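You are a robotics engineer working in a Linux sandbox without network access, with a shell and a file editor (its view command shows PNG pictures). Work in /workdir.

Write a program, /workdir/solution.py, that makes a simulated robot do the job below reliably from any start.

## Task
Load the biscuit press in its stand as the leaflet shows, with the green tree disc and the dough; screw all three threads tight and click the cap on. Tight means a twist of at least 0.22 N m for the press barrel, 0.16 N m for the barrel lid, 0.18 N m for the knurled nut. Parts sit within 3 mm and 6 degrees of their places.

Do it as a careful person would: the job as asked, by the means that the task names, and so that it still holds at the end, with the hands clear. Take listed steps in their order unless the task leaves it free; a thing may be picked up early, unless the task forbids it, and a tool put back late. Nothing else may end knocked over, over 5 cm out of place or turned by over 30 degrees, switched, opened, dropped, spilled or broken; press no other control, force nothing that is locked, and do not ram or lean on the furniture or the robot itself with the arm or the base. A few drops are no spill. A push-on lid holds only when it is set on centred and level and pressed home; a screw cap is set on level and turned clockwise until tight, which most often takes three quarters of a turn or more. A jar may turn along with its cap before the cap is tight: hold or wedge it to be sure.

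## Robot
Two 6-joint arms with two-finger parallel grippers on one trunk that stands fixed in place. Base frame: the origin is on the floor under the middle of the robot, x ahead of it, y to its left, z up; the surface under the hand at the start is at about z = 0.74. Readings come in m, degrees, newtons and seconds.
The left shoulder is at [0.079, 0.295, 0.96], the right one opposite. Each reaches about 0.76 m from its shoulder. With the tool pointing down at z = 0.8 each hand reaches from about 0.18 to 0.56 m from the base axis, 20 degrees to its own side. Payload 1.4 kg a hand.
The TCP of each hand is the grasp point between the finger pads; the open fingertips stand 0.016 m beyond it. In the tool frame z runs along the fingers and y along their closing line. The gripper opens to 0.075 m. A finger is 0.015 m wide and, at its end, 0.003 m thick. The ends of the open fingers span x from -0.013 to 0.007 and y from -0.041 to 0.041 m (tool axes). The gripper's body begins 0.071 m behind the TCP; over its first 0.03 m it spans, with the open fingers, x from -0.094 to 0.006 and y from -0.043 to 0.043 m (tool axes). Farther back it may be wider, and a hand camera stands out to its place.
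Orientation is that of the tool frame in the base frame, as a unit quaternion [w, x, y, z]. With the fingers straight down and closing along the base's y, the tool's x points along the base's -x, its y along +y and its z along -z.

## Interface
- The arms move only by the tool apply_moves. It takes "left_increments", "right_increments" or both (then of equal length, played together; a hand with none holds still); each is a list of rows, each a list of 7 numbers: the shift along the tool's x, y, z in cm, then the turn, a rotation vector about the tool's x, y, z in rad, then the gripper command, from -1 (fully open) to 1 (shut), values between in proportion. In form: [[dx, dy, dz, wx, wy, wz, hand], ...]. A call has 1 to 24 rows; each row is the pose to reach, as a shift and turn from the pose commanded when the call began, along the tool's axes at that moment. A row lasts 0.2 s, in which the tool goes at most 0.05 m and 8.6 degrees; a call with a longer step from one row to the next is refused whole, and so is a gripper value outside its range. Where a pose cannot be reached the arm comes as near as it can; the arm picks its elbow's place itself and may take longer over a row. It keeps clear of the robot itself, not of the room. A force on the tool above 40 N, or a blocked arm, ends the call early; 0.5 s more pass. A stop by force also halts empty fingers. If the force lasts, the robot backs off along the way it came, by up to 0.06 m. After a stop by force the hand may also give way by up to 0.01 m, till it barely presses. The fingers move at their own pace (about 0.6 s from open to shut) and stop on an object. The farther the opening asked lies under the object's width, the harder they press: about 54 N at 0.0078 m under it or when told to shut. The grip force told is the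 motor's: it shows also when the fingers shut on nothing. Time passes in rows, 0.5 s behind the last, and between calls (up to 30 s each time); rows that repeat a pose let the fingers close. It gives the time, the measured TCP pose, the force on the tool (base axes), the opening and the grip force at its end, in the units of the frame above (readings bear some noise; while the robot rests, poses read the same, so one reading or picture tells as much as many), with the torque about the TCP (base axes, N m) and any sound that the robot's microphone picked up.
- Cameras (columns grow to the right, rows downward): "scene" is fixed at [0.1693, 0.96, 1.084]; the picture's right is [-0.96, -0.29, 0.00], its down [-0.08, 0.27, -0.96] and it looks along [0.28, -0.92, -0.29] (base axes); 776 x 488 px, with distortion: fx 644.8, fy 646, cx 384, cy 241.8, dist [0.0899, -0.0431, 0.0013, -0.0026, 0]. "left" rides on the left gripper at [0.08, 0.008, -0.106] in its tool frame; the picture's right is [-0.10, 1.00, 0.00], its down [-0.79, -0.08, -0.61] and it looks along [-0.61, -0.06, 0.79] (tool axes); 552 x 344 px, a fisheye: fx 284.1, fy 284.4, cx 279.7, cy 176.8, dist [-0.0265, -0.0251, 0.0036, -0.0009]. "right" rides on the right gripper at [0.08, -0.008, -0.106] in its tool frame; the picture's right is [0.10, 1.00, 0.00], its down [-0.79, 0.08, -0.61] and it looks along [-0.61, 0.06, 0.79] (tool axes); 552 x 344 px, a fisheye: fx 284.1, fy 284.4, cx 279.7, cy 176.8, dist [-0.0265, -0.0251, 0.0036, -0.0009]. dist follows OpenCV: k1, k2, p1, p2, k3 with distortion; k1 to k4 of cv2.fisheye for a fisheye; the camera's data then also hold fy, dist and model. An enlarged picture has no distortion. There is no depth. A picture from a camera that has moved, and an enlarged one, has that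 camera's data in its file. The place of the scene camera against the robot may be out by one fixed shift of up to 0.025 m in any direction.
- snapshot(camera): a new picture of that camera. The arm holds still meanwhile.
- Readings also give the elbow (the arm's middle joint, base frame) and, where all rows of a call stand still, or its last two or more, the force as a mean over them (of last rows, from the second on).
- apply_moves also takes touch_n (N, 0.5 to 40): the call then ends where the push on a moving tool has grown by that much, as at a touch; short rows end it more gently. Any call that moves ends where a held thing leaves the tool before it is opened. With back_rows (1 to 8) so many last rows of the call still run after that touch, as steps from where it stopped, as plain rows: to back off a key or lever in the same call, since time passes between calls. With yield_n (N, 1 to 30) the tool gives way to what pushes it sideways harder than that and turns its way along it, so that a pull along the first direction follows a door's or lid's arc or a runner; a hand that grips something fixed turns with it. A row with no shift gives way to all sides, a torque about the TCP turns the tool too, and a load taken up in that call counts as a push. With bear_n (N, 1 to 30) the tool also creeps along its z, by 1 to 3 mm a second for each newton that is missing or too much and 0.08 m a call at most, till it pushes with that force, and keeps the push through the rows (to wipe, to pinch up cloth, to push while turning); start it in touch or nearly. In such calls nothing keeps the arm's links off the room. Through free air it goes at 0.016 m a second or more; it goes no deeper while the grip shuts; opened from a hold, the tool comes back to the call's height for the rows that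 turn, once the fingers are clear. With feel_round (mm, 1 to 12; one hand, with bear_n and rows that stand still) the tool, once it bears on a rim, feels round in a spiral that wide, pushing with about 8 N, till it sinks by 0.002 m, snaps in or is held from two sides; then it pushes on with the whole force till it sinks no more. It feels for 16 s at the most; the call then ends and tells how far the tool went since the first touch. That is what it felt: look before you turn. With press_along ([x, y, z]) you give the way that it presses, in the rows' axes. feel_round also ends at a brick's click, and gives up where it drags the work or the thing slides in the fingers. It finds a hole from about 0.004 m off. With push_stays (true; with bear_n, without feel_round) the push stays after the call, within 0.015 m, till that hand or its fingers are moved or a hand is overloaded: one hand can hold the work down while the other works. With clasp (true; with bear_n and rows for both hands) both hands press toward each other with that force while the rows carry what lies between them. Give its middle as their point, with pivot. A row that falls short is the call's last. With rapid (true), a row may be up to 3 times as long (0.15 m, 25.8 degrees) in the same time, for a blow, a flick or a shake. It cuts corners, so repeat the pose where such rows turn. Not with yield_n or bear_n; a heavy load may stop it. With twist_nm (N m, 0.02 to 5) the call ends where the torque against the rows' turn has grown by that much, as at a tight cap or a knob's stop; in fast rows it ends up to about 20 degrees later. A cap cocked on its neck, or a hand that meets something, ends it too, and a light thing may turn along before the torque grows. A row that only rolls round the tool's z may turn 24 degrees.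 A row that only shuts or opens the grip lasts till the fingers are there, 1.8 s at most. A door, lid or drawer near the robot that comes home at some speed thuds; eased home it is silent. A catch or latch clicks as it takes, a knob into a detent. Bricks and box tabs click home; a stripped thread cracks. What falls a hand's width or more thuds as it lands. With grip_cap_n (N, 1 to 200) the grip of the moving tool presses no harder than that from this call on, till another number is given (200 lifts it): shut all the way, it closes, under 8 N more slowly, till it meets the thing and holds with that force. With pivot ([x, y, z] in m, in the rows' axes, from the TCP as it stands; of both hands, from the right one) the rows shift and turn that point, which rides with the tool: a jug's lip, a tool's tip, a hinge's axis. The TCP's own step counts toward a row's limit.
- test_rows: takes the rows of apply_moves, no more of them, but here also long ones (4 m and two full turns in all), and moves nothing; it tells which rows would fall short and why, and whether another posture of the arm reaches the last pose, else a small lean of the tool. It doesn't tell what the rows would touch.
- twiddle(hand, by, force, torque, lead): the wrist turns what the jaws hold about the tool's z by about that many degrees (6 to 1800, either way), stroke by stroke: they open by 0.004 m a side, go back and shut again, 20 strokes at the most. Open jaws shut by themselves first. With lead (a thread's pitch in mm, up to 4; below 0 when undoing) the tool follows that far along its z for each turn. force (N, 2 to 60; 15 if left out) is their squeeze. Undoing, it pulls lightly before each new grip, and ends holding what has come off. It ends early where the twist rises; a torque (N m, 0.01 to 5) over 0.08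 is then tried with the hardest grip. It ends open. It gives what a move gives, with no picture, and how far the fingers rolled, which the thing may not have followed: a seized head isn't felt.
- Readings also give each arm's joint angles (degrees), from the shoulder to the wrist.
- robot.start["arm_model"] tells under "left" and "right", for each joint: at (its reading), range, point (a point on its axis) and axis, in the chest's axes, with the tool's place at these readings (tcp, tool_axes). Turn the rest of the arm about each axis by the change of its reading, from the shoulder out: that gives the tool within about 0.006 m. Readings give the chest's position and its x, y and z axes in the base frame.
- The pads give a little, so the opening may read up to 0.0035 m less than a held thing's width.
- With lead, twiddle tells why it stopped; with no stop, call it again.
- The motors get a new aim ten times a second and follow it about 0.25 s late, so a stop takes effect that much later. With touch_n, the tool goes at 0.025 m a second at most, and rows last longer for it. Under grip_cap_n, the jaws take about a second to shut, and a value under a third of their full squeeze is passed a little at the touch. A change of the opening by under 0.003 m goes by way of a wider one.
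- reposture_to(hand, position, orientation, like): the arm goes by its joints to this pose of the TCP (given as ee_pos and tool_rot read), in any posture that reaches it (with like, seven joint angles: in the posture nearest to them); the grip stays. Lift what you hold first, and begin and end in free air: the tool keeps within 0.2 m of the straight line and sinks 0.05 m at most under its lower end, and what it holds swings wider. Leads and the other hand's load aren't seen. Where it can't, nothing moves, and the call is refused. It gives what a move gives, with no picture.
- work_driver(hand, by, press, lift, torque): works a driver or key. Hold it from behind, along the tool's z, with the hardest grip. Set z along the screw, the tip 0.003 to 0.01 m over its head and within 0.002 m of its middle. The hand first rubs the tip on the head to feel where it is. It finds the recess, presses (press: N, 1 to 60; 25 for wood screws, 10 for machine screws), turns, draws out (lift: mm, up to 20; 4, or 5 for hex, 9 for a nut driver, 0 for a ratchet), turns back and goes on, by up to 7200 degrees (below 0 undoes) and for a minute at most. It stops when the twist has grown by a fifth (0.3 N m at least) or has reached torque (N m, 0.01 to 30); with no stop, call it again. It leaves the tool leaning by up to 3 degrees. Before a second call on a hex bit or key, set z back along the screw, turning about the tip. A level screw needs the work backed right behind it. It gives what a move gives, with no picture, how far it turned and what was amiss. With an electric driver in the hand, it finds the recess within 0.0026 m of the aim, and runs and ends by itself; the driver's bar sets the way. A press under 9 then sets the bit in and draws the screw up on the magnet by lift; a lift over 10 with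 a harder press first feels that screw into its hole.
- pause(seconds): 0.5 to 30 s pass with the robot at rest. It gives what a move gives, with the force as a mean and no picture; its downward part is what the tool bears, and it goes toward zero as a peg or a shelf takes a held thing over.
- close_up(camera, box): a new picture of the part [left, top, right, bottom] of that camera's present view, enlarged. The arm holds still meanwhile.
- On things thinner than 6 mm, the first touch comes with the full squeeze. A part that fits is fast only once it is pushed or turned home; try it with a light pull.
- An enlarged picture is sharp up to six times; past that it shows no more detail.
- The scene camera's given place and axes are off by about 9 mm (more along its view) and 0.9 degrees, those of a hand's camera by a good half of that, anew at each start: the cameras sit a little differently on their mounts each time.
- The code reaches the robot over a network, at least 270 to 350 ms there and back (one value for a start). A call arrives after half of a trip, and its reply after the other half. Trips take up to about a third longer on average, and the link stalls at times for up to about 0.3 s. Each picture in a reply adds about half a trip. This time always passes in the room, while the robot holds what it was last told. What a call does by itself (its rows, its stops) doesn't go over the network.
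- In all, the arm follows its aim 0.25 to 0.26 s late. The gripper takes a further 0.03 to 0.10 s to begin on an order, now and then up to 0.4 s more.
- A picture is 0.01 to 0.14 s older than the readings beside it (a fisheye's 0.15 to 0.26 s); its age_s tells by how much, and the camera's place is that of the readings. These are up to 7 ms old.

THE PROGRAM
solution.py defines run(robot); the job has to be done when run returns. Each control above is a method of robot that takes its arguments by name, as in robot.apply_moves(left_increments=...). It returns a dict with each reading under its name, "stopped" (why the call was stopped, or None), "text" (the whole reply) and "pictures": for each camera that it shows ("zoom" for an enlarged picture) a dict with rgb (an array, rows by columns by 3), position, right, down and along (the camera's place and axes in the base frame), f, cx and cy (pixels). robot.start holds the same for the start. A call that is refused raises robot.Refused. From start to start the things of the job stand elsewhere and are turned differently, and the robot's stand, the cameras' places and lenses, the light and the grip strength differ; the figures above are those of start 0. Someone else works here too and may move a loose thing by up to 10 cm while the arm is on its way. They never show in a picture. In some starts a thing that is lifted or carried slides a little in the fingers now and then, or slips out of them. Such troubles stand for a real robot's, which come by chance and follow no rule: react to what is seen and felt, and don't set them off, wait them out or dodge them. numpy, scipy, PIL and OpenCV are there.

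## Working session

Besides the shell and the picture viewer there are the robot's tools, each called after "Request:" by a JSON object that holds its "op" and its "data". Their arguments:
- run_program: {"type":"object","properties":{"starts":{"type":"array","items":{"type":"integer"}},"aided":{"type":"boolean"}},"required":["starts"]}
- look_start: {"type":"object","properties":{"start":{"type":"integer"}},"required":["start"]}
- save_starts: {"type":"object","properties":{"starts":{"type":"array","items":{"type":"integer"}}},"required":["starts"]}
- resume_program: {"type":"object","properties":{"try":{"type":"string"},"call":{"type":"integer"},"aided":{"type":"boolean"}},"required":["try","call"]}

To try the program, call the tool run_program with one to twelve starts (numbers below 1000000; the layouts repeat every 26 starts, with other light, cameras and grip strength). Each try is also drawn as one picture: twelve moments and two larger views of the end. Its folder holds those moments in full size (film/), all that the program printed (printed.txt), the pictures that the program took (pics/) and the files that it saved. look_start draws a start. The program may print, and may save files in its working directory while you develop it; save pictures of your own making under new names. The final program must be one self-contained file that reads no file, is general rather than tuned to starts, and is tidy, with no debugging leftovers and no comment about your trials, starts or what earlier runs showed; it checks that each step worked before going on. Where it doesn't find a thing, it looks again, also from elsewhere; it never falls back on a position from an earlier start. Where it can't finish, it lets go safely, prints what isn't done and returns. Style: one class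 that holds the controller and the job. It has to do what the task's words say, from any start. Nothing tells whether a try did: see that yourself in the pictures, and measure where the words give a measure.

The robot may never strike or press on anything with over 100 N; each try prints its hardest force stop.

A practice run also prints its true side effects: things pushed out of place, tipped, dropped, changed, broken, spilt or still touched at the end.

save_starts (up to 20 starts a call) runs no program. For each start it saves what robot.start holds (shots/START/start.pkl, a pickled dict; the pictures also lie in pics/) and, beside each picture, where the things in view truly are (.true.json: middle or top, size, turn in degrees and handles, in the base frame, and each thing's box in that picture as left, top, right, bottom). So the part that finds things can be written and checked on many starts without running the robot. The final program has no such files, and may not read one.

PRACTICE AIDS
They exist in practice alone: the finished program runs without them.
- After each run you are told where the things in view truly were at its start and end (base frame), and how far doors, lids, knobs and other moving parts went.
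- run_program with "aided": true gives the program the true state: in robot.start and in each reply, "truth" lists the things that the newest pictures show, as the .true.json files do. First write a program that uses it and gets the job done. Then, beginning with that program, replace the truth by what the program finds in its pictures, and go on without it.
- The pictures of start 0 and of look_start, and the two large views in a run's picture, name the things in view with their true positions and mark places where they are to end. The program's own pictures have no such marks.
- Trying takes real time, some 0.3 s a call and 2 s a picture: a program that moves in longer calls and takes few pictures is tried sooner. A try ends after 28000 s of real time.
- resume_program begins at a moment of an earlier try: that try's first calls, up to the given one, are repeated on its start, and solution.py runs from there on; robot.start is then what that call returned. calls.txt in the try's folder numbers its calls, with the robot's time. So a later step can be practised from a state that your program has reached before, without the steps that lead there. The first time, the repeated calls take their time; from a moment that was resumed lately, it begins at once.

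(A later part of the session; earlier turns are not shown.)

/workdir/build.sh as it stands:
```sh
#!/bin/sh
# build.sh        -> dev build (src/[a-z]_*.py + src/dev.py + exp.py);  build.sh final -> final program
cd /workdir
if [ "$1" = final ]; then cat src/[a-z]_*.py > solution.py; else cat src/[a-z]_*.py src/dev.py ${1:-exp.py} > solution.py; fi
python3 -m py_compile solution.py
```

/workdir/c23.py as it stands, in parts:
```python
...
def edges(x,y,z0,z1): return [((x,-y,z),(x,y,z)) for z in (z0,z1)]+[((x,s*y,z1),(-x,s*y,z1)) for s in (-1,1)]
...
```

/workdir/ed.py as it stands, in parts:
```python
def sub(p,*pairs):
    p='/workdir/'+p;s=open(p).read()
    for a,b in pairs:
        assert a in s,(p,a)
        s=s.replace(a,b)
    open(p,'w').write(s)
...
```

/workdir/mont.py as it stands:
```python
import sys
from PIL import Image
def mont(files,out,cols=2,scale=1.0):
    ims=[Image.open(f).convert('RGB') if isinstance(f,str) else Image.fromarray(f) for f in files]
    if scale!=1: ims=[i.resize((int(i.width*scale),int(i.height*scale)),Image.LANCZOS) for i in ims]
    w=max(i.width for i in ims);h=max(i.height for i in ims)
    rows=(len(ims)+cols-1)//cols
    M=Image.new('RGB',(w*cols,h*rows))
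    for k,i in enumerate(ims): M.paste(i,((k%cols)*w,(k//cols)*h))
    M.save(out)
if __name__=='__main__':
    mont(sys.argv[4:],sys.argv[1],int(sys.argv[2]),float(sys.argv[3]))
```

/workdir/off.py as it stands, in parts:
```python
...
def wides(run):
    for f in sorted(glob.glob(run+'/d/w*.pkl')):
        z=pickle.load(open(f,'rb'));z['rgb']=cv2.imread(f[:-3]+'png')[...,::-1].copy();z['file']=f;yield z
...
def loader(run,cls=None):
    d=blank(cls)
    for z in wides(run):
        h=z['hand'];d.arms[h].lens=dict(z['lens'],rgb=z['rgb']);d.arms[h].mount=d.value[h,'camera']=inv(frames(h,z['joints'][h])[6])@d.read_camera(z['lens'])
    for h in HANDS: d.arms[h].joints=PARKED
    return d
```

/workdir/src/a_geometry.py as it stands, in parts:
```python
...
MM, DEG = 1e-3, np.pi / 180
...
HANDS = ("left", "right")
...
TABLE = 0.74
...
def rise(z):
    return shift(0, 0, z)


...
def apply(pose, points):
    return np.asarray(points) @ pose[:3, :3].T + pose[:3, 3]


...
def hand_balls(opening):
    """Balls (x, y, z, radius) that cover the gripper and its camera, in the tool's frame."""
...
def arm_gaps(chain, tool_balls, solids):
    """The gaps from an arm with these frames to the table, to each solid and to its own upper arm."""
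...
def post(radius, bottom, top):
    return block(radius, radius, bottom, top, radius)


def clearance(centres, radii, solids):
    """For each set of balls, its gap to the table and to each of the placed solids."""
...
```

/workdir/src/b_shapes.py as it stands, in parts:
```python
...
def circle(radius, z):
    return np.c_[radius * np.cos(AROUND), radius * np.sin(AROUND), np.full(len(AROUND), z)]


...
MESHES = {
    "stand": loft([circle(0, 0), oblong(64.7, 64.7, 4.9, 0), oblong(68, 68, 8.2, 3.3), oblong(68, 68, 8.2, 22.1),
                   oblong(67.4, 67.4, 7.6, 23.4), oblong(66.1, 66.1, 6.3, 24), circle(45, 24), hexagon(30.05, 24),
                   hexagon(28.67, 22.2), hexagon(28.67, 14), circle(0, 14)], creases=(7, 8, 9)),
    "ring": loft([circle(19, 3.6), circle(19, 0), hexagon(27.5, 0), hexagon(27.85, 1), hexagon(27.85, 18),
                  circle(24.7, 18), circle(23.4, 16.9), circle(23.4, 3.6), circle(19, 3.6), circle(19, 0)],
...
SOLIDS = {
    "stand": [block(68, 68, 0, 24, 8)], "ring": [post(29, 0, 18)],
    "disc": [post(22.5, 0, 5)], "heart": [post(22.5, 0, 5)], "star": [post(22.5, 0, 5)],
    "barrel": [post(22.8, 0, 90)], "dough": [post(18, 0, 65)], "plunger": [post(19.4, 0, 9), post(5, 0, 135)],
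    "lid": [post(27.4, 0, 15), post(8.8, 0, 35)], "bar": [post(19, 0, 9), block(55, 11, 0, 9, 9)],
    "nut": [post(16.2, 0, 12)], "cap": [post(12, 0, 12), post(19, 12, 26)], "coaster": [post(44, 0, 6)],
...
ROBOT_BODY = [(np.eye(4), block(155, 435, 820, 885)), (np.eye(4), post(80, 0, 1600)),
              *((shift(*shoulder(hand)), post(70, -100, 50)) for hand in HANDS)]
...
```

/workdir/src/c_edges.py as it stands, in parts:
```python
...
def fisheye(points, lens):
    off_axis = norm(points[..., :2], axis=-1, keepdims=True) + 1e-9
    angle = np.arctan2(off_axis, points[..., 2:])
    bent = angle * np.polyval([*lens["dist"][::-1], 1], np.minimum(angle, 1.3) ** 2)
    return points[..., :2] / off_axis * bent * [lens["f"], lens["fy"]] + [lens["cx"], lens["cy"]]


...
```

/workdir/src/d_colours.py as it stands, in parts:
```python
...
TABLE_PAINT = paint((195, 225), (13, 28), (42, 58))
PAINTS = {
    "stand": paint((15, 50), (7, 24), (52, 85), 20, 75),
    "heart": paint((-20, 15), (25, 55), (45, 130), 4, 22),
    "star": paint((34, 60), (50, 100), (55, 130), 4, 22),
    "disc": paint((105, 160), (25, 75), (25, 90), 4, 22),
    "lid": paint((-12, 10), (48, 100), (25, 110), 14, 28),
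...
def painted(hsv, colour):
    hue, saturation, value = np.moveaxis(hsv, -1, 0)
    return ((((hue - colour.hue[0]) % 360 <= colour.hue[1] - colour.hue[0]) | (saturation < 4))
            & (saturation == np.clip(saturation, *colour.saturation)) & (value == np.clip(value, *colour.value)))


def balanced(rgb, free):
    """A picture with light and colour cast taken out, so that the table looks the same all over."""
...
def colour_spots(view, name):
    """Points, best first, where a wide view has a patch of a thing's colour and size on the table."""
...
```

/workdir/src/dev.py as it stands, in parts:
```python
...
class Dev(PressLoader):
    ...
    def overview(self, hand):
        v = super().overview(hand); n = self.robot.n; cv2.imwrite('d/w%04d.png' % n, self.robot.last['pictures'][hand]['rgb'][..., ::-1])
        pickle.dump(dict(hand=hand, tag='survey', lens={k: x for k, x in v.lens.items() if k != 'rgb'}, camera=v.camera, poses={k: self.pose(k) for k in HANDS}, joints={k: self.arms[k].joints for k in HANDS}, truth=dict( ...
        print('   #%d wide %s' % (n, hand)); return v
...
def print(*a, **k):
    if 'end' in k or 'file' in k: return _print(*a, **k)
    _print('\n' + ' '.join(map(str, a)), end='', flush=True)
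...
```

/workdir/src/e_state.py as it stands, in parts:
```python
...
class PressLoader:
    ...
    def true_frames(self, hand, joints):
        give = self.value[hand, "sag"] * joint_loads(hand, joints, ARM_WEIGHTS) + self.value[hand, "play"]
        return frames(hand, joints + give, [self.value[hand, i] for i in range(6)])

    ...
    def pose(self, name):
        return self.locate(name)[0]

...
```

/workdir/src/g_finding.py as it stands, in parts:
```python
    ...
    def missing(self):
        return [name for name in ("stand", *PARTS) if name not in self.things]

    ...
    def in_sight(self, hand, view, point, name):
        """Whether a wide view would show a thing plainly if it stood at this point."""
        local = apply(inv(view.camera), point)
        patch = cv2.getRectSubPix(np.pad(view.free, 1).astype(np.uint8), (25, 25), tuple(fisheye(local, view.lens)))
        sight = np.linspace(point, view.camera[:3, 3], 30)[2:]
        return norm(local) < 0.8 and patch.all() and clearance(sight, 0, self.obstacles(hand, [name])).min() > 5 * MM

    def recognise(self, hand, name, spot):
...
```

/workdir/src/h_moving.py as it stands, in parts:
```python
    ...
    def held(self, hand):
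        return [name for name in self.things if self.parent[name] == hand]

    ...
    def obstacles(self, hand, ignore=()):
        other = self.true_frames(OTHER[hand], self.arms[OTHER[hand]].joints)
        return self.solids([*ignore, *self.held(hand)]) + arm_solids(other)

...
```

```bash
cd /workdir && cat src/h_moving.py src/i_handling.py src/dev.py
```

```text
    # --------------------------------------------------------------------------------- moving

    def send(self, hand, aims, **options):
        """Sends the tool through these commanded poses; false if the call was stopped on the way."""
        arm, poses = self.arms[hand], []
        for start, end in zip([arm.command, *aims], aims):
            poses += straight(start, end, 0.045, 8.4 * DEG)
        for first in range(0, len(poses), 24):
            batch = np.array(poses[first:first + 24])
            moves = inv(arm.command) @ batch
            rows = np.c_[100 * moves[:, :3, 3], as_step(moves)[:, 3:], [arm.jaw] * len(batch)]
            self.reply = self.robot.apply_moves(**{hand + "_increments": rows.round(6).tolist()}, **options)
            self.note_tool(hand, self.read_tool(hand))
            arm.command = batch[-1]
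            stopped = self.reply["stopped"] or "out of reach" in self.reply["text"]
            for side in HANDS if stopped else ():
                self.arms[side].command = self.read_tool(side)
            for name in self.held(hand):
                if self.opening(hand) < 3 * MM:
                    self.forget(name)
                    raise RuntimeError(f"the {name} slipped out of the fingers")
            if stopped:
                return False
        return True

    def set_jaws(self, hand, opening, squeeze=200):
        self.arms[hand].jaw = float(np.clip(1 - 2 * opening / FULL_OPENING, -1, 1))
        self.send(hand, [self.arms[hand].command], grip_cap_n=squeeze)

    def drive(self, hand, path, trust=0, push=0, **options):
        """Follows a row of joint readings, each joint led by as much as its friction holds it back.
        In free air a share (trust) of the miss at the end is made up for in the moves that follow."""
        arm = self.arms[hand]
        friction = FRICTION + FRICTION_BY_LOAD * np.abs(joint_loads(hand, path, ARM_WEIGHTS))
        leads = [(solve_joints(hand, arm.command) - arm.joints) / friction[0]]
        for step in np.diff(np.r_[[arm.joints], path], axis=0):
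            leads.append(np.clip(leads[-1] + step / (0.05 * DEG), -1, 1))
        strain = joint_loads(hand, path, [(6, PAD, 1)]) * np.reshape(push, (-1, 1)) / STIFFNESS
        done = self.send(hand, frames(hand, path + friction * leads[1:] + strain)[6], **options)
        miss = as_step(inv(frames(hand, path[-1])[6]) @ self.read_tool(hand))
        if done and norm(miss[:3]) < 0.02:
            arm.command = arm.command @ as_pose(miss * np.repeat([trust, min(trust, 0.3)], 3))
        return done

    def glide(self, hand, goal, pace=0.012, **options):
        """Moves the tool straight to a true pose, by about so much each row."""
        poses = np.array(straight(self.pose(hand), goal, pace, 5 * pace))
        return self.drive(hand, self.joints_for(hand, poses), **options)

    def settle(self, hand, name, goal, within=MM):
        """Lowers the free tool until it, or the thing that it holds, rests at a true pose. Coming
        from above each time, the joints' friction always acts alike and can be made up for."""
        tool = goal @ inv(self.pose(name)) @ self.pose(hand)
        path = self.joints_for(hand, rise(np.array([6, 6, 3, 0]) * MM) @ tool)
        for trust in (0.8, 0.5, 0.35):
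            if norm((goal - self.pose(name))[:3, 3] * [1, 1, 0.6]) > within:
                self.drive(hand, path, trust)

    def held(self, hand):
        return [name for name in self.things if self.parent[name] == hand]

    def solids(self, ignore=()):
        """All that stands about. A part that has not been found could stand anywhere."""
        known = [(self.pose(name), solid) for name in self.things if name not in ignore for solid in SOLIDS[name]]
        return known + ROBOT_BODY + [(rise(TABLE), post(2000, 0, 135))] * bool(self.missing())

    def obstacles(self, hand, ignore=()):
        other = self.true_frames(OTHER[hand], self.arms[OTHER[hand]].joints)
        return self.solids([*ignore, *self.held(hand)]) + arm_solids(other)

    def gaps(self, hand, joints, opening=FULL_OPENING, solids=None):
        """For each posture, the gaps that the arm and its load leave to the table and the obstacles."""
        balls = hand_balls(opening)
        for name in self.held(hand) if solids is None else ():
            points = apply(self.value[name], MESHES[name].edges[::14, 0])
            balls = np.r_[balls, np.c_[points, np.zeros(len(points))]]
        return arm_gaps(self.true_frames(hand, joints), balls, solids or self.obstacles(hand))

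    def route(self, hand, stops):
        """Rows of joint readings through some postures, each row short enough for the arm."""
        path = []
        for start, end in zip(stops, stops[1:]):
            tools = frames(hand, np.linspace(start, end, 9))[6]
            steps = 8 * as_step(inv(tools[:-1]) @ tools[1:])
            rows = max(norm(steps[:, :3], axis=1).max() / 0.03, norm(steps[:, 3:], axis=1).max() / (5.8 * DEG))
            path += list(np.linspace(start, end, int(rows) + 2)[1:])

    def travel(self, hand, goal):
        """Goes through free air to a posture; false if there is no way."""
        start = self.arms[hand].joints
        up, back = np.array([0, -1, 0, 1, 0, 0]) * DEG, np.array([0, -2, 1.3, 0.7, 0, 0]) * DEG
        detours = [[]] + [vias for lift in (6 * up, 6 * back, 14 * up, 14 * back, 26 * up)
                          for vias in ([start + lift], [goal + lift], [start + lift, goal + lift])]
        detours += [[np.r_[start[0], PARKED[1:]], np.r_[goal[0], PARKED[1:]]]]
        detours += [[(start + goal) / 2 + 12 * back + self.random.normal(0, 20 * DEG, 6)] for _ in range(30)]
        opening, best = self.opening(hand), (np.inf, None)
        ends = self.gaps(hand, np.array([start, goal]), opening)
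        for tried, vias in enumerate(detours):
            path = self.route(hand, [start, *(np.clip(via, *JOINT_LIMITS) for via in vias), goal])
            fine = np.linspace(np.r_[[start], path[:-1]], path, 2, endpoint=False, axis=1).reshape(-1, 6)
            gained = np.arange(len(fine))[:, None] * 1.5 * MM
            wanted = np.minimum(np.minimum(ends[0] + gained, ends[1] + gained[::-1]) - 3 * MM, 0.03)
            gaps = self.gaps(hand, fine, opening)
            lack = max((wanted - gaps).max(), 0)
            if (gaps > np.minimum(wanted - 3 * MM, 5 * MM)).all() and lack < best[0]:
                best = lack, path
            if best[0] <= tried * 0.5 * MM:
                break
        return best[1] is not None and self.drive(hand, best[1], 0.3)

    def go(self, hand, tool):
        joints = self.joints_for(hand, tool)
        if joint_room(joints) < 0 or not self.travel(hand, joints):
            raise RuntimeError(f"the {hand} hand found no free way")

    def park(self, hand):
        if np.abs(self.arms[hand].joints - PARKED).max() > 3 * DEG:
            self.travel(hand, PARKED)

    # ------------------------------------------------------------------- choosing and taking grips

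    @staticmethod
    def grips(name, final):
        """Tool poses in a part's frame, by symmetry and kind of grip, and what each kind costs. Final
        grips can put the part in its place; the others only move it on the table."""
        spec = PARTS[name]
        pitches = spec.pitches if final else np.array([35, 45, 25, 51, 15, 56, 0, -15, -30, -45]) * DEG
        sides, outs = (np.arange(-2, 3) * (13 if final else 26), (0, -44)) if name == "bar" else ((0,), (0,))
        rank, side, out, shallow = grid(np.arange(len(pitches)), np.array(sides) * DEG, np.array(outs[:2 - final]) * MM,
                                        np.array([0, 4][:2 - final]) * MM)
        kinds = shift(out, 0, 0) @ grip_pose(side, pitches[rank], spec.grip) @ rise(-shallow)
        symmetries = turn(Z, np.arange(0, 6.2, spec.period))
        if name == "dough":
            symmetries = np.r_[symmetries, symmetries @ rise(HEIGHT[name]) @ turn(X, np.pi)]
        balls, solids = hand_balls(spec.opening), [(np.eye(4), solid) for solid in SOLIDS[name]]
        fits = clearance(carried(kinds, balls), balls[:, 3], solids)[:, 1:].min(1) > MM
        return symmetries[:, None] @ kinds[fits], (0.3 * rank + np.abs(side) - 40 * out + 700 * shallow)[fits]

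    def rate(self, hand, name, *stages):
        """How cramped each grip on a part is over some stages; infinite where out of reach or in touch."""
        solids, opening = self.solids([name]), PARTS[name].opening
        cost = np.zeros(stages[0].shape[:-2])
        for tools in stages:
            live = np.isfinite(cost)
            joints = self.joints_for(hand, tools[live])
            room = joint_room(joints)
            added = np.where(room > DEG, np.clip(1 - room / (20 * DEG), 0, 1) ** 2, np.inf)
            gaps = self.gaps(hand, joints[room > DEG], opening, solids)
            added[room > DEG] += np.where(gaps > 0, 2 * np.clip(1 - gaps / 0.025, 0, 1) ** 2, np.inf).sum(-1)
            cost[live] += added + 0.1 * ((joints - JOINT_ZEROS)[:, 4:] ** 2).sum(1)
        return cost

    def plan(self, name, source, target=None):
        """The best hand and grips to take a part from one pose to another, by default to its place."""
        spec, best = PARTS[name], Record(cost=np.inf)
        grips, costs = self.grips(name, target is None)
        place = self.pose("stand") @ turn(Z, spec.yaw) @ rise(spec.gates[-1].end) if target is None else target
        hover = spec.gates[0].mouth - spec.gates[-1].end + 0.025 if target is None else 0.04
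        for hand in HANDS:
            take, put = (self.rate(hand, name, pose @ grips, backed_off(pose @ grips), rise(lift) @ pose @ grips)
                         for pose, lift in ((source, 0.04), (rise(2 * MM) @ place, hover)))
            cost = take.min(0) + put.min(0) + costs
            kind = cost.argmin()
            if cost[kind] < best.cost:
                best = Record(cost=cost[kind], hand=hand, take=grips[take[:, kind].argmin(), kind],
                              put=grips[put[:, kind].argmin(), kind], target=target)
        return best

    def free_places(self, name):
        """Upright poses for a part on bare table with room around, in no order."""
        reach = int((RADIUS[name] + 0.02) / CELL)
        points = CELLS[cv2.erode(self.bare.astype(np.uint8), np.ones((2 * reach,) * 2)) > 0]
        nearest = np.minimum(*(norm((points - shoulder(hand))[:, :2], axis=1) for hand in HANDS))
        room = clearance(points[:, None], 0, self.solids([name]))[:, 1:].min(1)
        points = self.random.permutation(points[(nearest > 0.25) & (nearest < 0.55) & (room > 0.07)])
        return shift(*points.T) @ turn(Z, self.random.uniform(0, np.pi, len(points)))

    def plan_stopover(self, name):
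        """A plan to set a part down where it can be gripped anew for its place."""
        best, found = Record(cost=np.inf), 0
        for place in self.free_places(name)[:60]:
            onward = self.plan(name, place).cost
            if onward < best.cost:
                plan = self.plan(name, self.pose(name), place)
                plan.cost += onward
                found += plan.cost < np.inf
                best = min(best, plan, key=lambda option: option.cost)
            if found > 5:
                break
        return best

    def confirm(self, hand, name):
        if not self.look(hand, [name]):
            self.forget(name)
            raise RuntimeError(f"the {name} is not where it was")

    def pick(self, name, plan):
        hand, width = plan.hand, PARTS[name].width
        self.park(OTHER[hand])
        self.go(hand, backed_off(self.pose(name) @ plan.take))
        self.confirm(hand, name)
        self.set_jaws(hand, PARTS[name].opening)
        self.glide(hand, backed_off(self.pose(name) @ plan.take, 0.25))
        self.look(hand, [name])
        self.settle(hand, hand, self.pose(name) @ plan.take, 1.3 * MM)
        self.set_jaws(hand, 0, 4 if name == "dough" else 200)
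        if abs(self.opening(hand) - width + MM) > 5 * MM and not (name == "bar" and self.opening(hand) > width / 2):
            self.forget(name)
            raise RuntimeError(f"the fingers missed the {name}")
        miss = as_step(inv(self.pose(hand) @ PAD) @ self.pose(name) @ plan.take @ PAD) * [1, 0, 1, 0, 1, 0]
        self.assume(name, PAD @ as_pose(miss) @ inv(plan.put @ PAD), doubts(0.7, 1, 1, 1), hand)
        self.glide(hand, rise(0.04) @ self.pose(hand), 8 * MM)

    def check_hold(self, name):
        """Sees how a part sits in the fingers by now."""
        for doubt in (SLIDE, 3 * SLIDE):
            self.loosen(name, doubt)
            if self.look(self.parent[name], [name]):
                return

    def let_go(self, hand):
        self.set_jaws(hand, self.opening(hand) + 0.018)
        self.glide(hand, backed_off(self.pose(hand)))
        self.set_jaws(hand, FULL_OPENING)

    def set_down(self, name, place):
        hand = self.parent[name]
        self.go(hand, rise(0.04) @ place @ inv(self.value[name]))
        self.check_hold(name)
        self.glide(hand, rise(0.012) @ place @ inv(self.value[name]), trust=0.8)
        self.glide(hand, rise(-1.5 * MM) @ place @ inv(self.value[name]), 3 * MM)
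        self.assume(name, place, doubts(4, 0.3, 0.1, 10))
        self.let_go(hand)

    def fetch(self, name):
        """Takes a part up with a grip that can put it in its place."""
        for _ in range(4):
            self.search()
            hand = HANDS[int(self.middle(name)[Y] < 0)]
            self.park(OTHER[hand])
            if self.view(hand, self.middle(name), 0.3, 50, ignore=[name]):
                self.confirm(hand, name)
                self.scan(hand)
                self.search()
            plan = self.plan(name, self.pose(name))
            if plan.cost == np.inf:
                plan = self.plan_stopover(name)
            if plan.cost == np.inf:
                break
            self.pick(name, plan)
            if plan.target is None:
                return
            self.set_down(name, plan.target)
        raise RuntimeError(f"no grip on the {name} can bring it to its place")



# ======================= development only =======================
import sys, time, pickle, traceback, os, glob
np.set_printoptions(suppress=True, linewidth=220, precision=2)
TRUE = {'filling stand': 'stand', 'disc ring': 'ring', 'tree disc': 'disc', 'chilled dough roll': 'dough', 'press plunger': 'plunger',
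        'finger bar': 'bar', 'press barrel': 'barrel', 'barrel lid': 'lid', 'knurled nut': 'nut', 'push cap': 'cap', 'heart disc': 'heart',
        'star disc': 'star', 'dough coaster': 'coaster', 'biscuit press leaflet': 'leaflet'}
U = np.r_[[1e3] * 3, [1 / DEG] * 3]
def true_pose(t):
    n = TRUE[t['name']]
    return shift(*t['centre']) @ turn(Z, t['yaw'] * DEG) @ turn(Y, t['tilt'] * DEG) @ rise(-HEIGHT[n] / 2)

class Spy:
    def __init__(s, robot):
        s.r = robot; s.start = robot.start; s.Refused = robot.Refused; s.n = 0; s.truth = {}; s.rows = []; s.real = 0; s.take(robot.start); s.pics = 0
    def take(s, r):
        for t in r.get('truth') or []:
            if t['name'] in TRUE: s.truth[TRUE[t['name']]] = t
    def __getattr__(s, name):
        def call(**kw):
            t0 = time.time(); r = getattr(s.r, name)(**kw); s.real += time.time() - t0; s.n += 1; s.last = r; s.take(r); s.pics += name == 'close_up'
            extra = [l for l in r['text'].split('\n') if not l.startswith(('left_', 'right_', 'time:', 'chest ', 'left joints allow', 'right joints allow'))]
            if name != 'close_up' and (extra or r['stopped']): print('   #%d' % s.n, name, '|'.join(extra), '' if not r['stopped'] or r['stopped'] in r['text'] else r['stopped'])
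            return r
        return call

class Dev(PressLoader):
    verbose = False
    def __init__(self, robot):
        os.makedirs('d', exist_ok=True)
        if robot.start.get('time', 1) == 0: super().__init__(Spy(robot))
        else: self.robot = Spy(robot); self.restore('/workdir/runs/%s/state_%s.pkl' % RESUME)
    def send(self, hand, aims, **o):
        q0 = self.arms[hand].joints; ok = super().send(hand, aims, **o); a = self.arms[hand]
        self.robot.rows.append(dict(n=self.robot.n, hand=hand, q0=q0, aims=solve_joints(hand, aims), q=a.joints, o=o, by=sys._getframe(2).f_code.co_name, reply={k: v for k, v in self.reply.items() if k not in ('text', 'pictures', 'truth')}))
        if self.verbose:
            print('   #%d' % self.robot.n, hand, len(aims), o, 'p', self.pose(hand)[:3, 3] * 1e3, 'lag', (aims[-1] - self.read_tool(hand))[:3, 3] * 1e3, 'F', self.reply[hand + '_force'], 'M', self.reply[hand + '_ft_torque'], 'w', self.opening(hand), self.reply[hand + '_grip_force'])
        return ok
    def close_up(self, hand, box):
        shot = super().close_up(hand, box); shot.n = self.robot.n; return shot
    def match(self, shot, name, *a, **k):
        fit = super().match(shot, name, *a, **k); self.fit = fit; return fit
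    def observe(self, shot, name, *a, **k):
        ok = super().observe(shot, name, *a, **k); f = self.fit; t = self.robot.truth.get(name)
        if not hasattr(shot, 'fits'): print('\n   #%d%s' % (shot.n, shot.hand[0]), end='')
        print(' %s%s %.2f' % ('' if ok else 'MISS-', name, f.score) + ('/%.0f/%.1f' % (f.surprise, norm(f.step[:3]) * 1e3) if f.score else ''), end='')
        if not hasattr(shot, 'fits'): shot.fits = {}
        shot.fits[name] = dict(pose=f.pose, ok=ok, score=f.score, pixels=f.line.pixels, w=getattr(f, 'weights', np.zeros(len(f.line.pixels))))
        self.keep(shot)
        return ok
    def keep(self, shot):
        if not os.path.exists('d/%04d.png' % shot.n): cv2.imwrite('d/%04d.png' % shot.n, shot.rgb[..., ::-1])
        pickle.dump(dict(hand=shot.hand, tool=shot.tool, focal=shot.focal, centre=shot.centre, fits=getattr(shot, 'fits', {}), camera=self.pose((shot.hand, 'camera')),
                         poses={n: self.pose(n) for n in self.things + list(HANDS)}, parent={n: self.parent[n] for n in self.things}, opening={h: self.opening(h) for h in HANDS}, truth=dict(self.robot.truth)), open('d/%04d.pkl' % shot.n, 'wb'))
    def overview(self, hand):
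        v = super().overview(hand); n = self.robot.n; cv2.imwrite('d/w%04d.png' % n, self.robot.last['pictures'][hand]['rgb'][..., ::-1])
        pickle.dump(dict(hand=hand, tag='survey', lens={k: x for k, x in v.lens.items() if k != 'rgb'}, camera=v.camera, poses={k: self.pose(k) for k in HANDS}, joints={k: self.arms[k].joints for k in HANDS}, truth=dict(self.robot.truth)), open('d/w%04d.pkl' % n, 'wb'))
        print('   #%d wide %s' % (n, hand)); return v
    def pick(self, name, p):
        print('PICK', name, p.hand, 'cost %.1f pitch %.0f' % (p.cost, 180 - lean(p.put) / DEG), 'at', self.pose(name)[:3, 3] * 1e3, 'tilt %.0f' % (lean(self.pose(name)) / DEG), '' if p.target is None else 'VIA %s' % p.target[:2, 3])
        super().pick(name, p); print('   width', self.opening(p.hand), self.reply[p.hand + '_grip_force']); self.plan_used = p
    def insert(self, name):
        self.save(name + '_held'); super().insert(name)
    def lower(self, name, gate, aside):
        e = lambda: (self.pose(name) - self.above(gate.guide, gate.end, name))[:3, 3] * 1e3; a = e(); ok = super().lower(name, gate, aside)
        print('LOWER', name, gate.guide, ok, a.round(1), e().round(1), 'lean %.1f' % (lean(self.pose(name)) / DEG), 'grip', (as_step(inv(PAD) @ self.value[name] @ self.plan_used.put @ PAD) * U).round(1), self.reply[self.parent[name] + '_force']); return ok
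    def drive(self, hand, path, *a, **k):
        y = heading(self.pose(hand)[:, Y]); z = self.pose(hand)[2, 3]; ok = super().drive(hand, path, *a, **k)
        if 'push' in k: print('   #%d turn %.0f dz %.1f twist %.2f w %.1f top %.1f' % (self.robot.n, wrap(y - heading(self.pose(hand)[:, Y])) / DEG, (self.pose(hand)[2, 3] - z) * 1e3, self.twist(hand), self.opening(hand) * 1e3, self.height(self.mounted()[-1]) * 1e3), 'pad', ((self.pose(hand) @ PAD - self.pose('stand'))[:3, 3] * 1e3).round(1), self.reply[hand + '_force'])
        return ok
    def sits(self, name):
        ok = super().sits(name); show(self, name); return ok
    def step(self, name):
        self.save(name); super().step(name)
    def save(self, tag):
        print('== checkpoint', tag, 'call', self.robot.n, 'time', self.reply['time'], 'real %.0f' % (time.time() - T0))
        pickle.dump((self.robot.n, {k: v for k, v in vars(self).items() if k not in ('robot', 'fit')}), open('state_%s.pkl' % tag, 'wb'))
    def restore(self, path):
        self.robot.n, d = pickle.load(open(path, 'rb')); vars(self).update(d)
        fs = [f for f in sorted(glob.glob(os.path.dirname(path) + '/d/*.pkl')) if int(f[-8:-4]) <= self.robot.n]
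        if fs: self.robot.truth = pickle.load(open(fs[-1], 'rb'))['truth']
    def from_truth(self):
        for n, t in self.robot.truth.items():
            if n not in self.things: self.assume(n, true_pose(t), doubts(5, 0.3, 0.1, 3 if n in ('stand', 'ring', 'bar') else .01))

_print = print
def print(*a, **k):
    if 'end' in k or 'file' in k: return _print(*a, **k)
    _print('\n' + ' '.join(map(str, a)), end='', flush=True)
def show(d, name):
    T = inv(d.pose('stand')) @ d.pose(name); t = d.robot.truth
    print('>>', name, 'foot', (T[:3, 3] * 1e3).round(1), 'lean %.1f yaw %.1f' % (lean(T) / DEG, heading(T[:, X]) / DEG), 'stand', (d.pose('stand')[:2, 3] * 1e3).round(1), '%.1f' % (heading(d.pose('stand')[:, X]) / DEG),
          *(['TRUE', (np.array(t[name]['centre']) - [*t['stand']['centre'][:2], .74 + HEIGHT[name] / 2]) * 1e3, t[name]['yaw'], t[name]['tilt'], t['stand']['centre'][:2], t['stand']['yaw']] if name in t else []))
T0 = time.time()
def run(robot):
    global T0
    T0 = time.time(); out = sys.stdout; sys.stdout = open('log.txt', 'w', buffering=1); d = Dev(robot)
    try: experiment(d)
    except Exception: traceback.print_exc(file=sys.stdout); print(traceback.format_exc()[-500:], file=out)
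    pickle.dump(d.robot.rows, open('rows.pkl', 'wb'))
    print('calls', d.robot.n, 'pics', d.robot.pics, 'real %.0f' % (time.time() - T0), 'in calls %.0f' % d.robot.real, getattr(d, 'verdict', ''), file=out); sys.stdout = out
```

```bash
cd /workdir && cat src/j_job.py; cat c28.py off.py lg shw.py exp.py c16.py
```

```text
    # ------------------------------------------------------------------- putting parts in place

    def watch(self, hand, point):
        """Sets a hand's camera to see a point from the side while the other hand works there."""
        views = self.viewpoints(hand, point, [0.3, 0.36, 0.42, 0.48], [8, 18, 28, 40, 55], self.mounted())
        working = heading(self.pose(OTHER[hand])[:, Z])
        cost = (np.cos(views.azimuth - working) ** 2 + np.abs(views.elevation - 25 * DEG) + views.blocked
                + 4 * np.abs(views.distance - 0.37) + self.random.uniform(0, 0.2, len(views.joints)))
        return any(self.travel(hand, views.joints[k]) for k in np.argsort(cost)[:3])

    def height(self, name):
        return self.pose(name)[Z, 3] - self.pose("stand")[Z, 3]

    def above(self, guide, height, name):
        """An upright pose for a part on a guide's axis, this high above the table."""
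        axis, stand = self.pose(guide), self.pose("stand")
        point = apply(axis, [0, 0, (height - self.height(guide)) / axis[Z, Z]])
        return shift(*point) @ turn(Z, heading(stand[:, X]) + PARTS[name].yaw)

    def inspect(self, name, guide, hands):
        """Looks at a part and its guide, and counts the cameras that saw both."""
        count = 0
        for hand in hands:
            names = list(dict.fromkeys(["stand", guide, name]))
            seen = self.look(hand, names, self.pose(name)[:3, 3], 0.09)
            count += name in seen and len(seen) > 1
        return count

    def align(self, name, gate, aside):
        """Lines a held part up just above a gate, but for an offset."""
        hand = self.parent[name]
        # Seen along the fingers, the squeezed dough is out of shape.
        cameras = [OTHER[hand]] if name == "dough" else [hand, OTHER[hand]]
        for tried in range(4):
            seen = self.inspect(name, gate.guide, cameras)
            if seen < (1 if tried else len(cameras)):
                self.loosen(name, SLIDE)
                self.loosen("stand", doubts(15 * tried, 0, 0, 4 * tried))
                self.watch(OTHER[hand], self.pose(name)[:3, 3])
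                self.look(OTHER[hand], ["stand"], self.middle("stand"), 0.17)
                continue
            goal = shift(*aside, 0) @ self.above(gate.guide, gate.mouth + 3 * MM, name)
            miss = norm((goal - self.pose(name))[:3, 3])
            self.settle(hand, name, goal)
            if miss < 3 * MM or tried == 3:
                return
        raise RuntimeError(f"the {name} was not seen over its place")

    def lower(self, name, gate, aside):
        """Lowers a held part through a gate, bit by bit; false if it catches on the way."""
        hand = self.parent[name]
        for height in steps(self.height(name), gate.end, 0.012):
            goal = shift(*aside, 0) @ self.above(gate.guide, height, name)
            if not self.glide(hand, goal @ inv(self.value[name]), 4 * MM) or self.height(name) > height + 3 * MM:
                return False
        return True

    def insert(self, name):
        hand, gates = self.parent[name], PARTS[name].gates
        self.go(hand, self.above(gates[0].guide, gates[0].mouth + 0.025, name) @ inv(self.value[name]))
        self.watch(OTHER[hand], self.pose(name)[:3, 3] - [0, 0, 0.02])
        self.loosen(name, SLIDE)
        for gate in gates:
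            for tried in range(4):
                aside = self.random.normal(0, 0.4 * MM * tried, 2)
                self.align(name, gate, aside)
                if self.lower(name, gate, aside):
                    break
                self.glide(hand, rise(gate.mouth + 5 * MM - self.height(name)) @ self.pose(hand), 6 * MM)
                self.loosen(name, SLIDE / 2)
            else:
                raise RuntimeError(f"the {name} catches on the {gate.guide}")

    def orbit(self, hand, tool, angles, lead=0):
        """Joint readings that swing the tool from a pose round the press, sinking with a thread."""
        axis = shift(*self.pose("stand")[:3, 3])
        return self.joints_for(hand, rise(angles / (2 * np.pi) * lead) @ axis @ turn(Z, angles) @ inv(axis) @ tool)

    def swing_room(self, hand, tool, opening):
        """The least and the greatest angle by which the tool can swing from a pose round the press."""
        angles = np.arange(-100, 101, 5) * DEG
        joints = self.orbit(hand, tool, angles)
        gaps = self.gaps(hand, joints, opening, self.obstacles(hand, self.mounted()[1:])).min(-1)
        shut = angles[(joint_room(joints) < 3 * DEG) | (gaps < 0.012) | (np.abs(np.cos(joints[:, 4])) > 0.72)]
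        return shut[shut < 0].max(initial=-105 * DEG) + 5 * DEG, shut[shut > 0].min(initial=105 * DEG) - 5 * DEG

    def swung(self, hand, tool):
        return wrap(heading(self.pose(hand)[:, Y]) - heading(tool[:, Y]))

    def twist(self, hand):
        """The torque that resists a clockwise turn round the press."""
        lever = (self.pose(hand) - self.pose("stand"))[:3, 3]
        return self.reply[hand + "_ft_torque"][Z] + np.cross(lever, self.reply[hand + "_force"])[Z]

    def screw(self, name):
        """Turns a part clockwise, stroke by stroke, until it is down and the twist is ample."""
        hand, spec = self.parent[name], PARTS[name]
        azimuth, pitch = heading(self.pose(hand)[:, Z]), np.pi - lean(self.pose(hand))
        height, width, left = spec.grip, spec.width, (spec.gates[-1].end - spec.seat) / spec.lead * 2 * np.pi
        tool = self.pose(hand)
        self.assume(name, rise(spec.gates[-1].end), doubts(0.7, 0.7, 1), "stand")
        for stroke in range(40):
            if stroke and name == "lid":
                pitch, height, width = 59 * DEG, 7 * MM, 54.7 * MM  # its neck would slip, its rim does not
            if stroke:
                tool = shift(*self.pose("stand")[:3, 3]) @ grip_pose(azimuth, pitch, self.height(name) + height)
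            end, start = self.swing_room(hand, tool, width + 0.014)
            if stroke:
                self.set_jaws(hand, width + 0.014)
                self.drive(hand, self.orbit(hand, tool, steps(self.swung(hand, tool), start, 7.3 * DEG)), 0.5)
                self.set_jaws(hand, 0)
            start = self.swung(hand, tool)
            near = left < 100 * DEG
            end = max(end, start - (120 * DEG if near else min(120 * DEG, left - 45 * DEG)))
            tool = rise(-start / (2 * np.pi) * spec.lead) @ tool
            path = self.orbit(hand, tool, steps(start, end, (4 if near else 7.3) * DEG), spec.lead)
            free = self.drive(hand, path, push=3, twist_nm=0.2)
            turned = start - self.swung(hand, tool)
            left -= turned
            self.value[name] = self.value[name] @ rise(max(-turned / (2 * np.pi) * spec.lead, spec.seat - self.height(name)))
            self.loosen(name, doubts(0.3, 0.5, 0.5))
            self.loosen("stand", doubts(0.7, 0, 0, 1 if free else 4))
            if not free or stroke % 2:
                self.look(OTHER[hand], ["stand", name], self.middle("barrel"), 0.115)
            if not free and self.height(name) < spec.seat + 1.5 * MM and self.tighten(hand, tool):
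                return
        raise RuntimeError(f"the {name} does not come tight")

    def tighten(self, hand, tool):
        """Winds up the twist in small steps; false if the part still turns."""
        start = self.swung(hand, tool)
        for angle in start - np.arange(2, 17, 2) * DEG:
            self.drive(hand, self.orbit(hand, tool, angle + np.array([DEG, 0])), push=5)
            if self.twist(hand) > 0.45:
                break
        tight = self.twist(hand) > 0.36
        self.drive(hand, self.orbit(hand, tool, steps(angle, self.swung(hand, tool), 2 * DEG)))
        self.loosen("stand", doubts(1.5, 0, 0, 4))
        return tight

    def click(self, name):
        """Presses a part down ever harder until it snaps on; the dough below gives like a spring."""
        hand = self.parent[name]
        tool, heard = self.pose(hand), False
        for push in range(3, 19, 3):
            tool[Z, 3] = self.pose(hand)[Z, 3]
            self.drive(hand, self.joints_for(hand, np.array([tool] * 3)), push=push - np.arange(3)[::-1])
            heard = "snap" in self.reply["text"]
            if heard:
                break
        self.drive(hand, self.joints_for(hand, np.array([tool] * 3)), push=np.linspace(push, 0, 4)[1:])
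        self.glide(hand, self.above("plunger", PARTS[name].seat, name) @ inv(self.value[name]), 3 * MM)
        if not heard:
            raise RuntimeError(f"the {name} did not click")

    def sits(self, name):
        """Whether a part is seen in its place."""
        spec = PARTS[name]
        place = rise(spec.seat) @ turn(Z, spec.yaw)
        self.assume(name, place, doubts(0.8, 1.5, 1.5, 3), "stand")
        seen = [name in self.look(hand, self.mounted(), self.middle(name), 0.1) for hand in HANDS]
        miss = as_step(inv(place) @ self.value[name])
        return any(seen) and norm(miss[:3]) < 3 * MM and norm(miss[3:5]) < 5 * DEG

    def mount(self, name):
        if self.parent.get(name) not in HANDS:
            self.fetch(name)
        hand = self.parent[name]
        self.insert(name)
        if PARTS[name].lead:
            self.screw(name)
        if name == "cap":
            self.click(name)
        self.attach(name, "stand", np.zeros(6))
        self.let_go(hand)
        if not self.sits(name):
            print("DOES NOT SIT", name)

    def withdraw(self):
        """Brings both hands away from the work; a part that is held stays in the hand."""
        for hand in HANDS:
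            if self.held(hand):
                name = self.held(hand)[0]
                self.glide(hand, rise(max(PARTS[name].gates[0].mouth + 0.025 - self.height(name), 0)) @ self.pose(hand))
            elif self.arms[hand].jaw > -1:
                self.let_go(hand)

    def load(self):
        self.survey()
        for name in PARTS:
            self.step(name)

    def step(self, name):
        for _ in range(4):
            try:
                return self.mount(name)
            except RuntimeError as trouble:
                print(f"Trying again: {trouble}.")
                self.withdraw()
        raise RuntimeError(f"the {name} could not be put in its place")


def run(robot):
    PressLoader(robot).load()
from off import *
run=sys.argv[1];d=loader(run)
for z in list(wides(run))[:3]:
    h=z['hand']
    for k in HANDS: d.arms[k].joints=z['joints'][k]
    d.robot.snapshot=lambda camera:{'pictures':{h:z}}
    v=d.overview(h);P=colour_spots(v,'stand');print(P[:2],[d.in_sight(h,v,p,'stand') for p in P[:2]])
"""offline helpers: loads the program's code and saved shots"""
import glob,pickle,sys,time
exec(compile(''.join(open(f).read() for f in sorted(glob.glob('/workdir/src/[a-z]_*.py')))+open('/workdir/src/dev.py').read().split('class Spy')[0],'prog','exec'))
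SURVEYS=sorted(glob.glob('/workdir/runs/02[345]_start*'),key=lambda r:int(r[-2:]))
def blank(cls=None):
    return (cls or PressLoader)(Record(start=pickle.load(open('/workdir/shots/0/start.pkl','rb'))))
def wides(run):
    for f in sorted(glob.glob(run+'/d/w*.pkl')):
        z=pickle.load(open(f,'rb'));z['rgb']=cv2.imread(f[:-3]+'png')[...,::-1].copy();z['file']=f;yield z
def truth(run): return pickle.load(open(run+'/truth.pkl','rb'))
def zoom(f):
    z=pickle.load(open(f,'rb'));rgb=cv2.imread(f[:-3]+'png')[...,::-1].copy()
    return Record(rgb=rgb,maps={},image=cv2.GaussianBlur(rgb.astype(np.float32),(0,0),.7),fingers={h:fingers_mesh(z['opening'][h]) for h in HANDS},file=f,**z)
def loader(run,cls=None):
    d=blank(cls)
    for z in wides(run):
        h=z['hand'];d.arms[h].lens=dict(z['lens'],rgb=z['rgb']);d.arms[h].mount=d.value[h,'camera']=inv(frames(h,z['joints'][h])[6])@d.read_camera(z['lens'])
    for h in HANDS: d.arms[h].joints=PARKED
    return d
#!/bin/sh
# lg [run] : print a log
cd /workdir; r=${1:+runs/$1/}; cut -c1-${W:-190} ${r:-$(ls -d runs/*/ | tail -1)}log.txt; echo
"""shw.py RUN scale cols n1 n2 ... : shots with their fits -> v/a.png"""
import sys,pickle,cv2,numpy as np
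from mont import mont
def draw(run,n,marks=True):
    im=cv2.imread(f'runs/{run}/d/{n:04d}.png')[...,::-1].copy();z=pickle.load(open(f'runs/{run}/d/{n:04d}.pkl','rb'))
    for k,f in z['fits'].items() if marks else ():
        for u,w in zip(f['pixels'],f['w']): cv2.circle(im,tuple(np.round(u*8).astype(int)),5,((0,255,0) if f['ok'] else (255,255,0)) if w>.3 else(255,0,255),-1,cv2.LINE_AA,3)
    cv2.putText(im,f'{n} {z["hand"]}',(5,20),0,.6,(255,255,0),2);return im
if __name__=='__main__':
    mont([draw(sys.argv[1],abs(int(n)),int(n)>0) for n in sys.argv[4:]],'v/a.png',int(sys.argv[3]),float(sys.argv[2]))

def experiment(d):
    d.load()
from off import *
from multiprocessing import Pool
def cover(v,pts):
    m=np.zeros(v.free.shape,np.uint8)
    for f in pts: cv2.fillConvexPoly(m,cv2.convexHull(fisheye(apply(inv(v.camera),f),v.lens).round().astype(np.int32)),1)
    v.free&=cv2.dilate(m,np.ones((7,7)))==0
def mkview(z):
    v=Record(rgb=z['rgb'],camera=z['camera'],lens=z['lens'],free=z['rgb'].max(2)>8)
    cover(v,apply(z['poses'][z['hand']],np.r_[fingers_mesh(.075).faces,PALM.faces]));v.hsv=as_hsv(balanced(v.rgb,v.free));return v
def one(run):
    T=truth(run);out=[];bare=0
    for z in wides(run):
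        v=mkview(z)
        if z['tag']!='raw': bare=bare|(from_above(v,[painted(v.hsv,TABLE_PAINT)])[0]>.5)
        for n in PAINTS:
            if n not in T or (n!='stand' and z['tag']=='raw'): continue
            p=apply(true_pose(T[n]),PAINTS[n].spot);c=apply(inv(v.camera),p);u=fisheye(c,v.lens)
            vis=15<u[0]<537 and 15<u[1]<330 and v.free[int(u[1])-10:int(u[1])+10,int(u[0])-10:int(u[0])+10].mean()>.9 and norm(c)<.7
            P=colour_spots(v,n);du=norm(fisheye(apply(inv(v.camera),P),v.lens)-u,axis=1)*norm(c)/284 if len(P) else np.zeros(0)
            hit=du<(.1 if n=='stand' else .035)
            if vis: out.append((n,int(hit.argmax()) if hit.any() else -1,du[hit.argmax()] if hit.any() else 0,z['file'][-14:-4],(~hit).sum()))
            if hit.any(): cover(v,[apply(true_pose(T[n]),MESHES[n].edges[:,0])+(P[hit.argmax()]-p)*[1,1,0]])
    L=leaflet_pose(bare)@shift(0,-.0965,0)
    return out,(run[-2:],L[:2,3],round(heading(L[:,X])/DEG),T.get('leaflet') and (T['leaflet']['centre'],T['leaflet']['yaw'])),bare,L
if __name__=='__main__':
    with Pool() as p: O=p.map(one,SURVEYS)
    R=sum((o[0] for o in O),[]);ims=[]
    for o in O:
        if o[1][3]: print(*o[1])
        im=np.dstack([o[2]*200]*3).astype(np.uint8);cv2.polylines(im,[((apply(o[3],np.array([[-210,-96,0],[210,-96,0],[210,96,0],[-210,96,0]])*MM)-CELLS[0,0])[:,:2]/CELL).astype(np.int32)],True,(255,0,0),2);ims.append(im)
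    from mont import mont;mont(ims,'v/a.png',13,.55)
    for n in PAINTS:
        r=[x for x in R if x[0]==n]
        if r: print(n,len(r),'rank',np.bincount([x[1]+1 for x in r]),'err',np.percentile([x[2] for x in r],[50,95])*1e3,'false/view %.1f'%np.mean([x[4] for x in r]),[x[3] for x in r if x[1]<0][:5])
```

```bash
cd /workdir && export OMP_NUM_THREADS=1 OPENBLAS_NUM_THREADS=1 && cat > c28.py <<'E'
from off import *
from mont import mont
run=sys.argv[1];d=loader(run);ims=[]
for z in list(wides(run))[:4]:
    h=z['hand']
    for k in HANDS: d.arms[k].joints=z['joints'][k]
    d.robot.snapshot=lambda camera:{'pictures':{h:z}}
    v=d.overview(h);P=colour_spots(v,'stand');print(P[:2],[d.in_sight(h,v,p,'stand') for p in P[:2]])
    u=fisheye(apply(inv(v.camera),np.array([.559,-.082,.764])),v.lens);print(u)
    b=np.clip(balanced(z['rgb'],v.free),0,255).astype(np.uint8);cv2.circle(b,tuple(u.astype(int)),3,(255,0,0))
    ims+=[z['rgb'],b,np.dstack([painted(v.hsv,PAINTS['stand'])*255,v.free*60,painted(v.hsv,TABLE_PAINT)*255]).astype(np.uint8)]
mont(ims[:6],'v/a.png',3,1)
E
python3 c28.py runs/026_start2
```

```text
[[0.44 0.2  0.76]] [np.False_]
[ 70.43 155.47]
[[0.05 0.56 0.76]] [np.False_]
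[-10.04 121.04]
[[0.15 0.6  0.76]] [np.False_]
[ 53.19 149.99]
[[0.46 0.33 0.76]
 [0.39 0.55 0.76]] [np.False_, np.False_]
[ 56.09 233.34]
```

View /workdir/v/a.png

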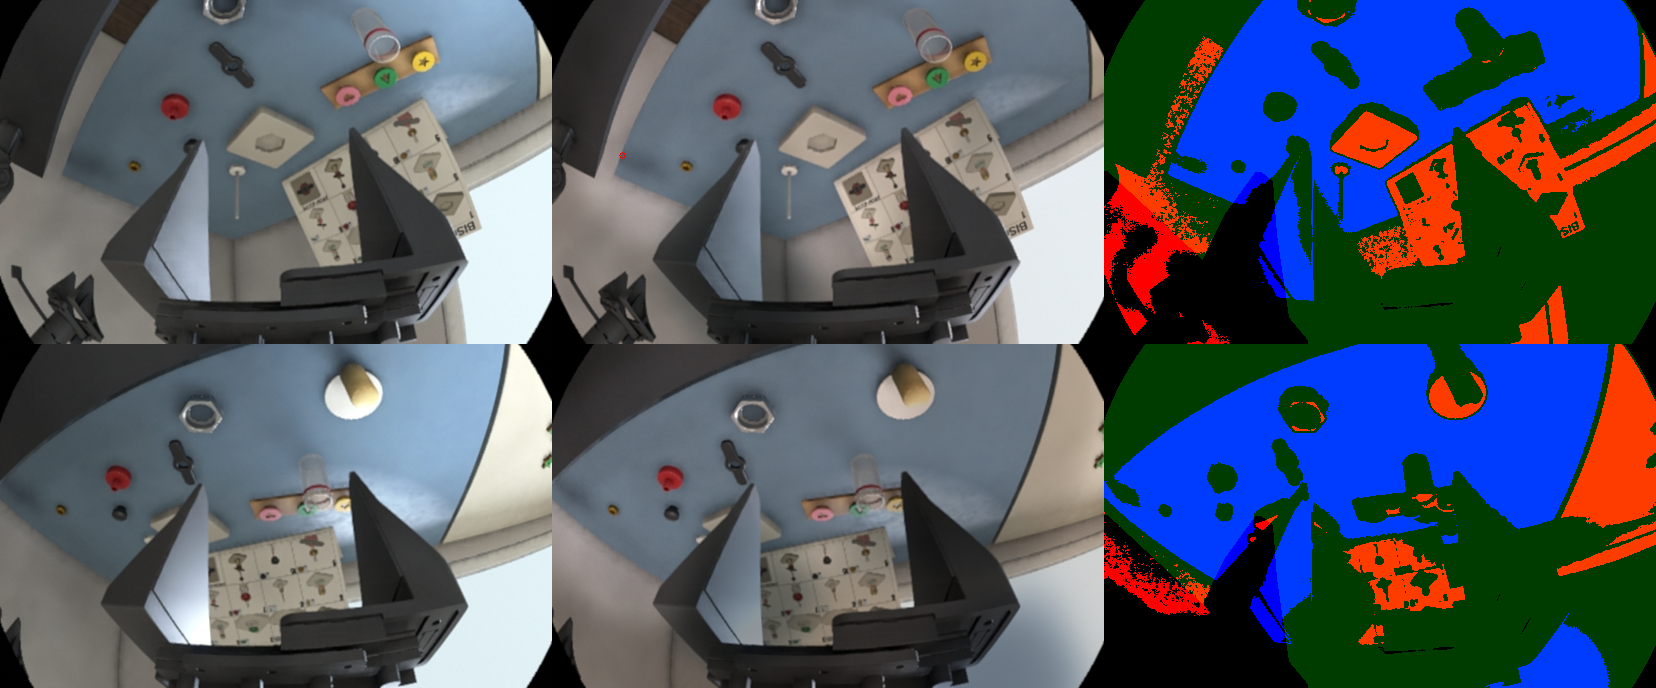

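```bash
cd /workdir && export OMP_NUM_THREADS=1 OPENBLAS_NUM_THREADS=1 && cat ed.py && python3 - <<'E'
from ed import *
sub('src/h_moving.py',
('''        """All that stands about. A part that has not been found could stand anywhere."""
        known = [(self.pose(name), solid) for name in self.things if name not in ignore for solid in SOLIDS[name]]
        return known + ROBOT_BODY + [(rise(TABLE), post(2000, 0, 135))] * bool(self.missing())
''','''        known = [name for name in self.things if name not in ignore]
        return [(self.pose(name), solid) for name in known for solid in SOLIDS[name]] + ROBOT_BODY
'''),
('''        balls = hand_balls(opening)
        for name in self.held(hand) if solids is None else ():
            points = apply(self.value[name], MESHES[name].edges[::14, 0])
            balls = np.r_[balls, np.c_[points, np.zeros(len(points))]]
        return arm_gaps(self.true_frames(hand, joints), balls, solids or self.obstacles(hand))
''','''        balls = hand_balls(opening)
        if solids is None:
            # A part that has not been found could stand anywhere.
            solids = self.obstacles(hand) + [(rise(TABLE), post(2000, 0, 135))] * bool(self.missing())
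            for name in self.held(hand):
                points = apply(self.value[name], MESHES[name].edges[::14, 0])
                balls = np.r_[balls, np.c_[points, np.zeros(len(points))]]
        return arm_gaps(self.true_frames(hand, joints), balls, solids)
'''))
sub('src/g_finding.py',
('''        return norm(local) < 0.8 and patch.all() and clearance(sight, 0, self.obstacles(hand, [name])).min() > 5 * MM
''','''        return norm(local) < 0.8 and patch.all() and clearance(sight, 0, self.obstacles(hand, [name]))[1:].min() > 5 * MM
'''))
E
python3 c28.py runs/026_start2; ./build.sh
```

```text
def sub(p,*pairs):
    p='/workdir/'+p;s=open(p).read()
    for a,b in pairs:
        assert a in s,(p,a)
        s=s.replace(a,b)
    open(p,'w').write(s)
def between(p,a,b,new):
    p='/workdir/'+p;s=open(p).read();i=s.index(a);j=s.index(b,i) if b else len(s);open(p,'w').write(s[:i]+new+s[j:])
[[0.44 0.2  0.76]] [np.True_]
[ 70.43 155.47]
[[0.05 0.56 0.76]] [np.False_]
[-10.04 121.04]
[[0.15 0.6  0.76]] [np.True_]
[ 53.19 149.99]
[[0.46 0.33 0.76]
 [0.39 0.55 0.76]] [np.True_, np.True_]
[ 56.09 233.34]
```

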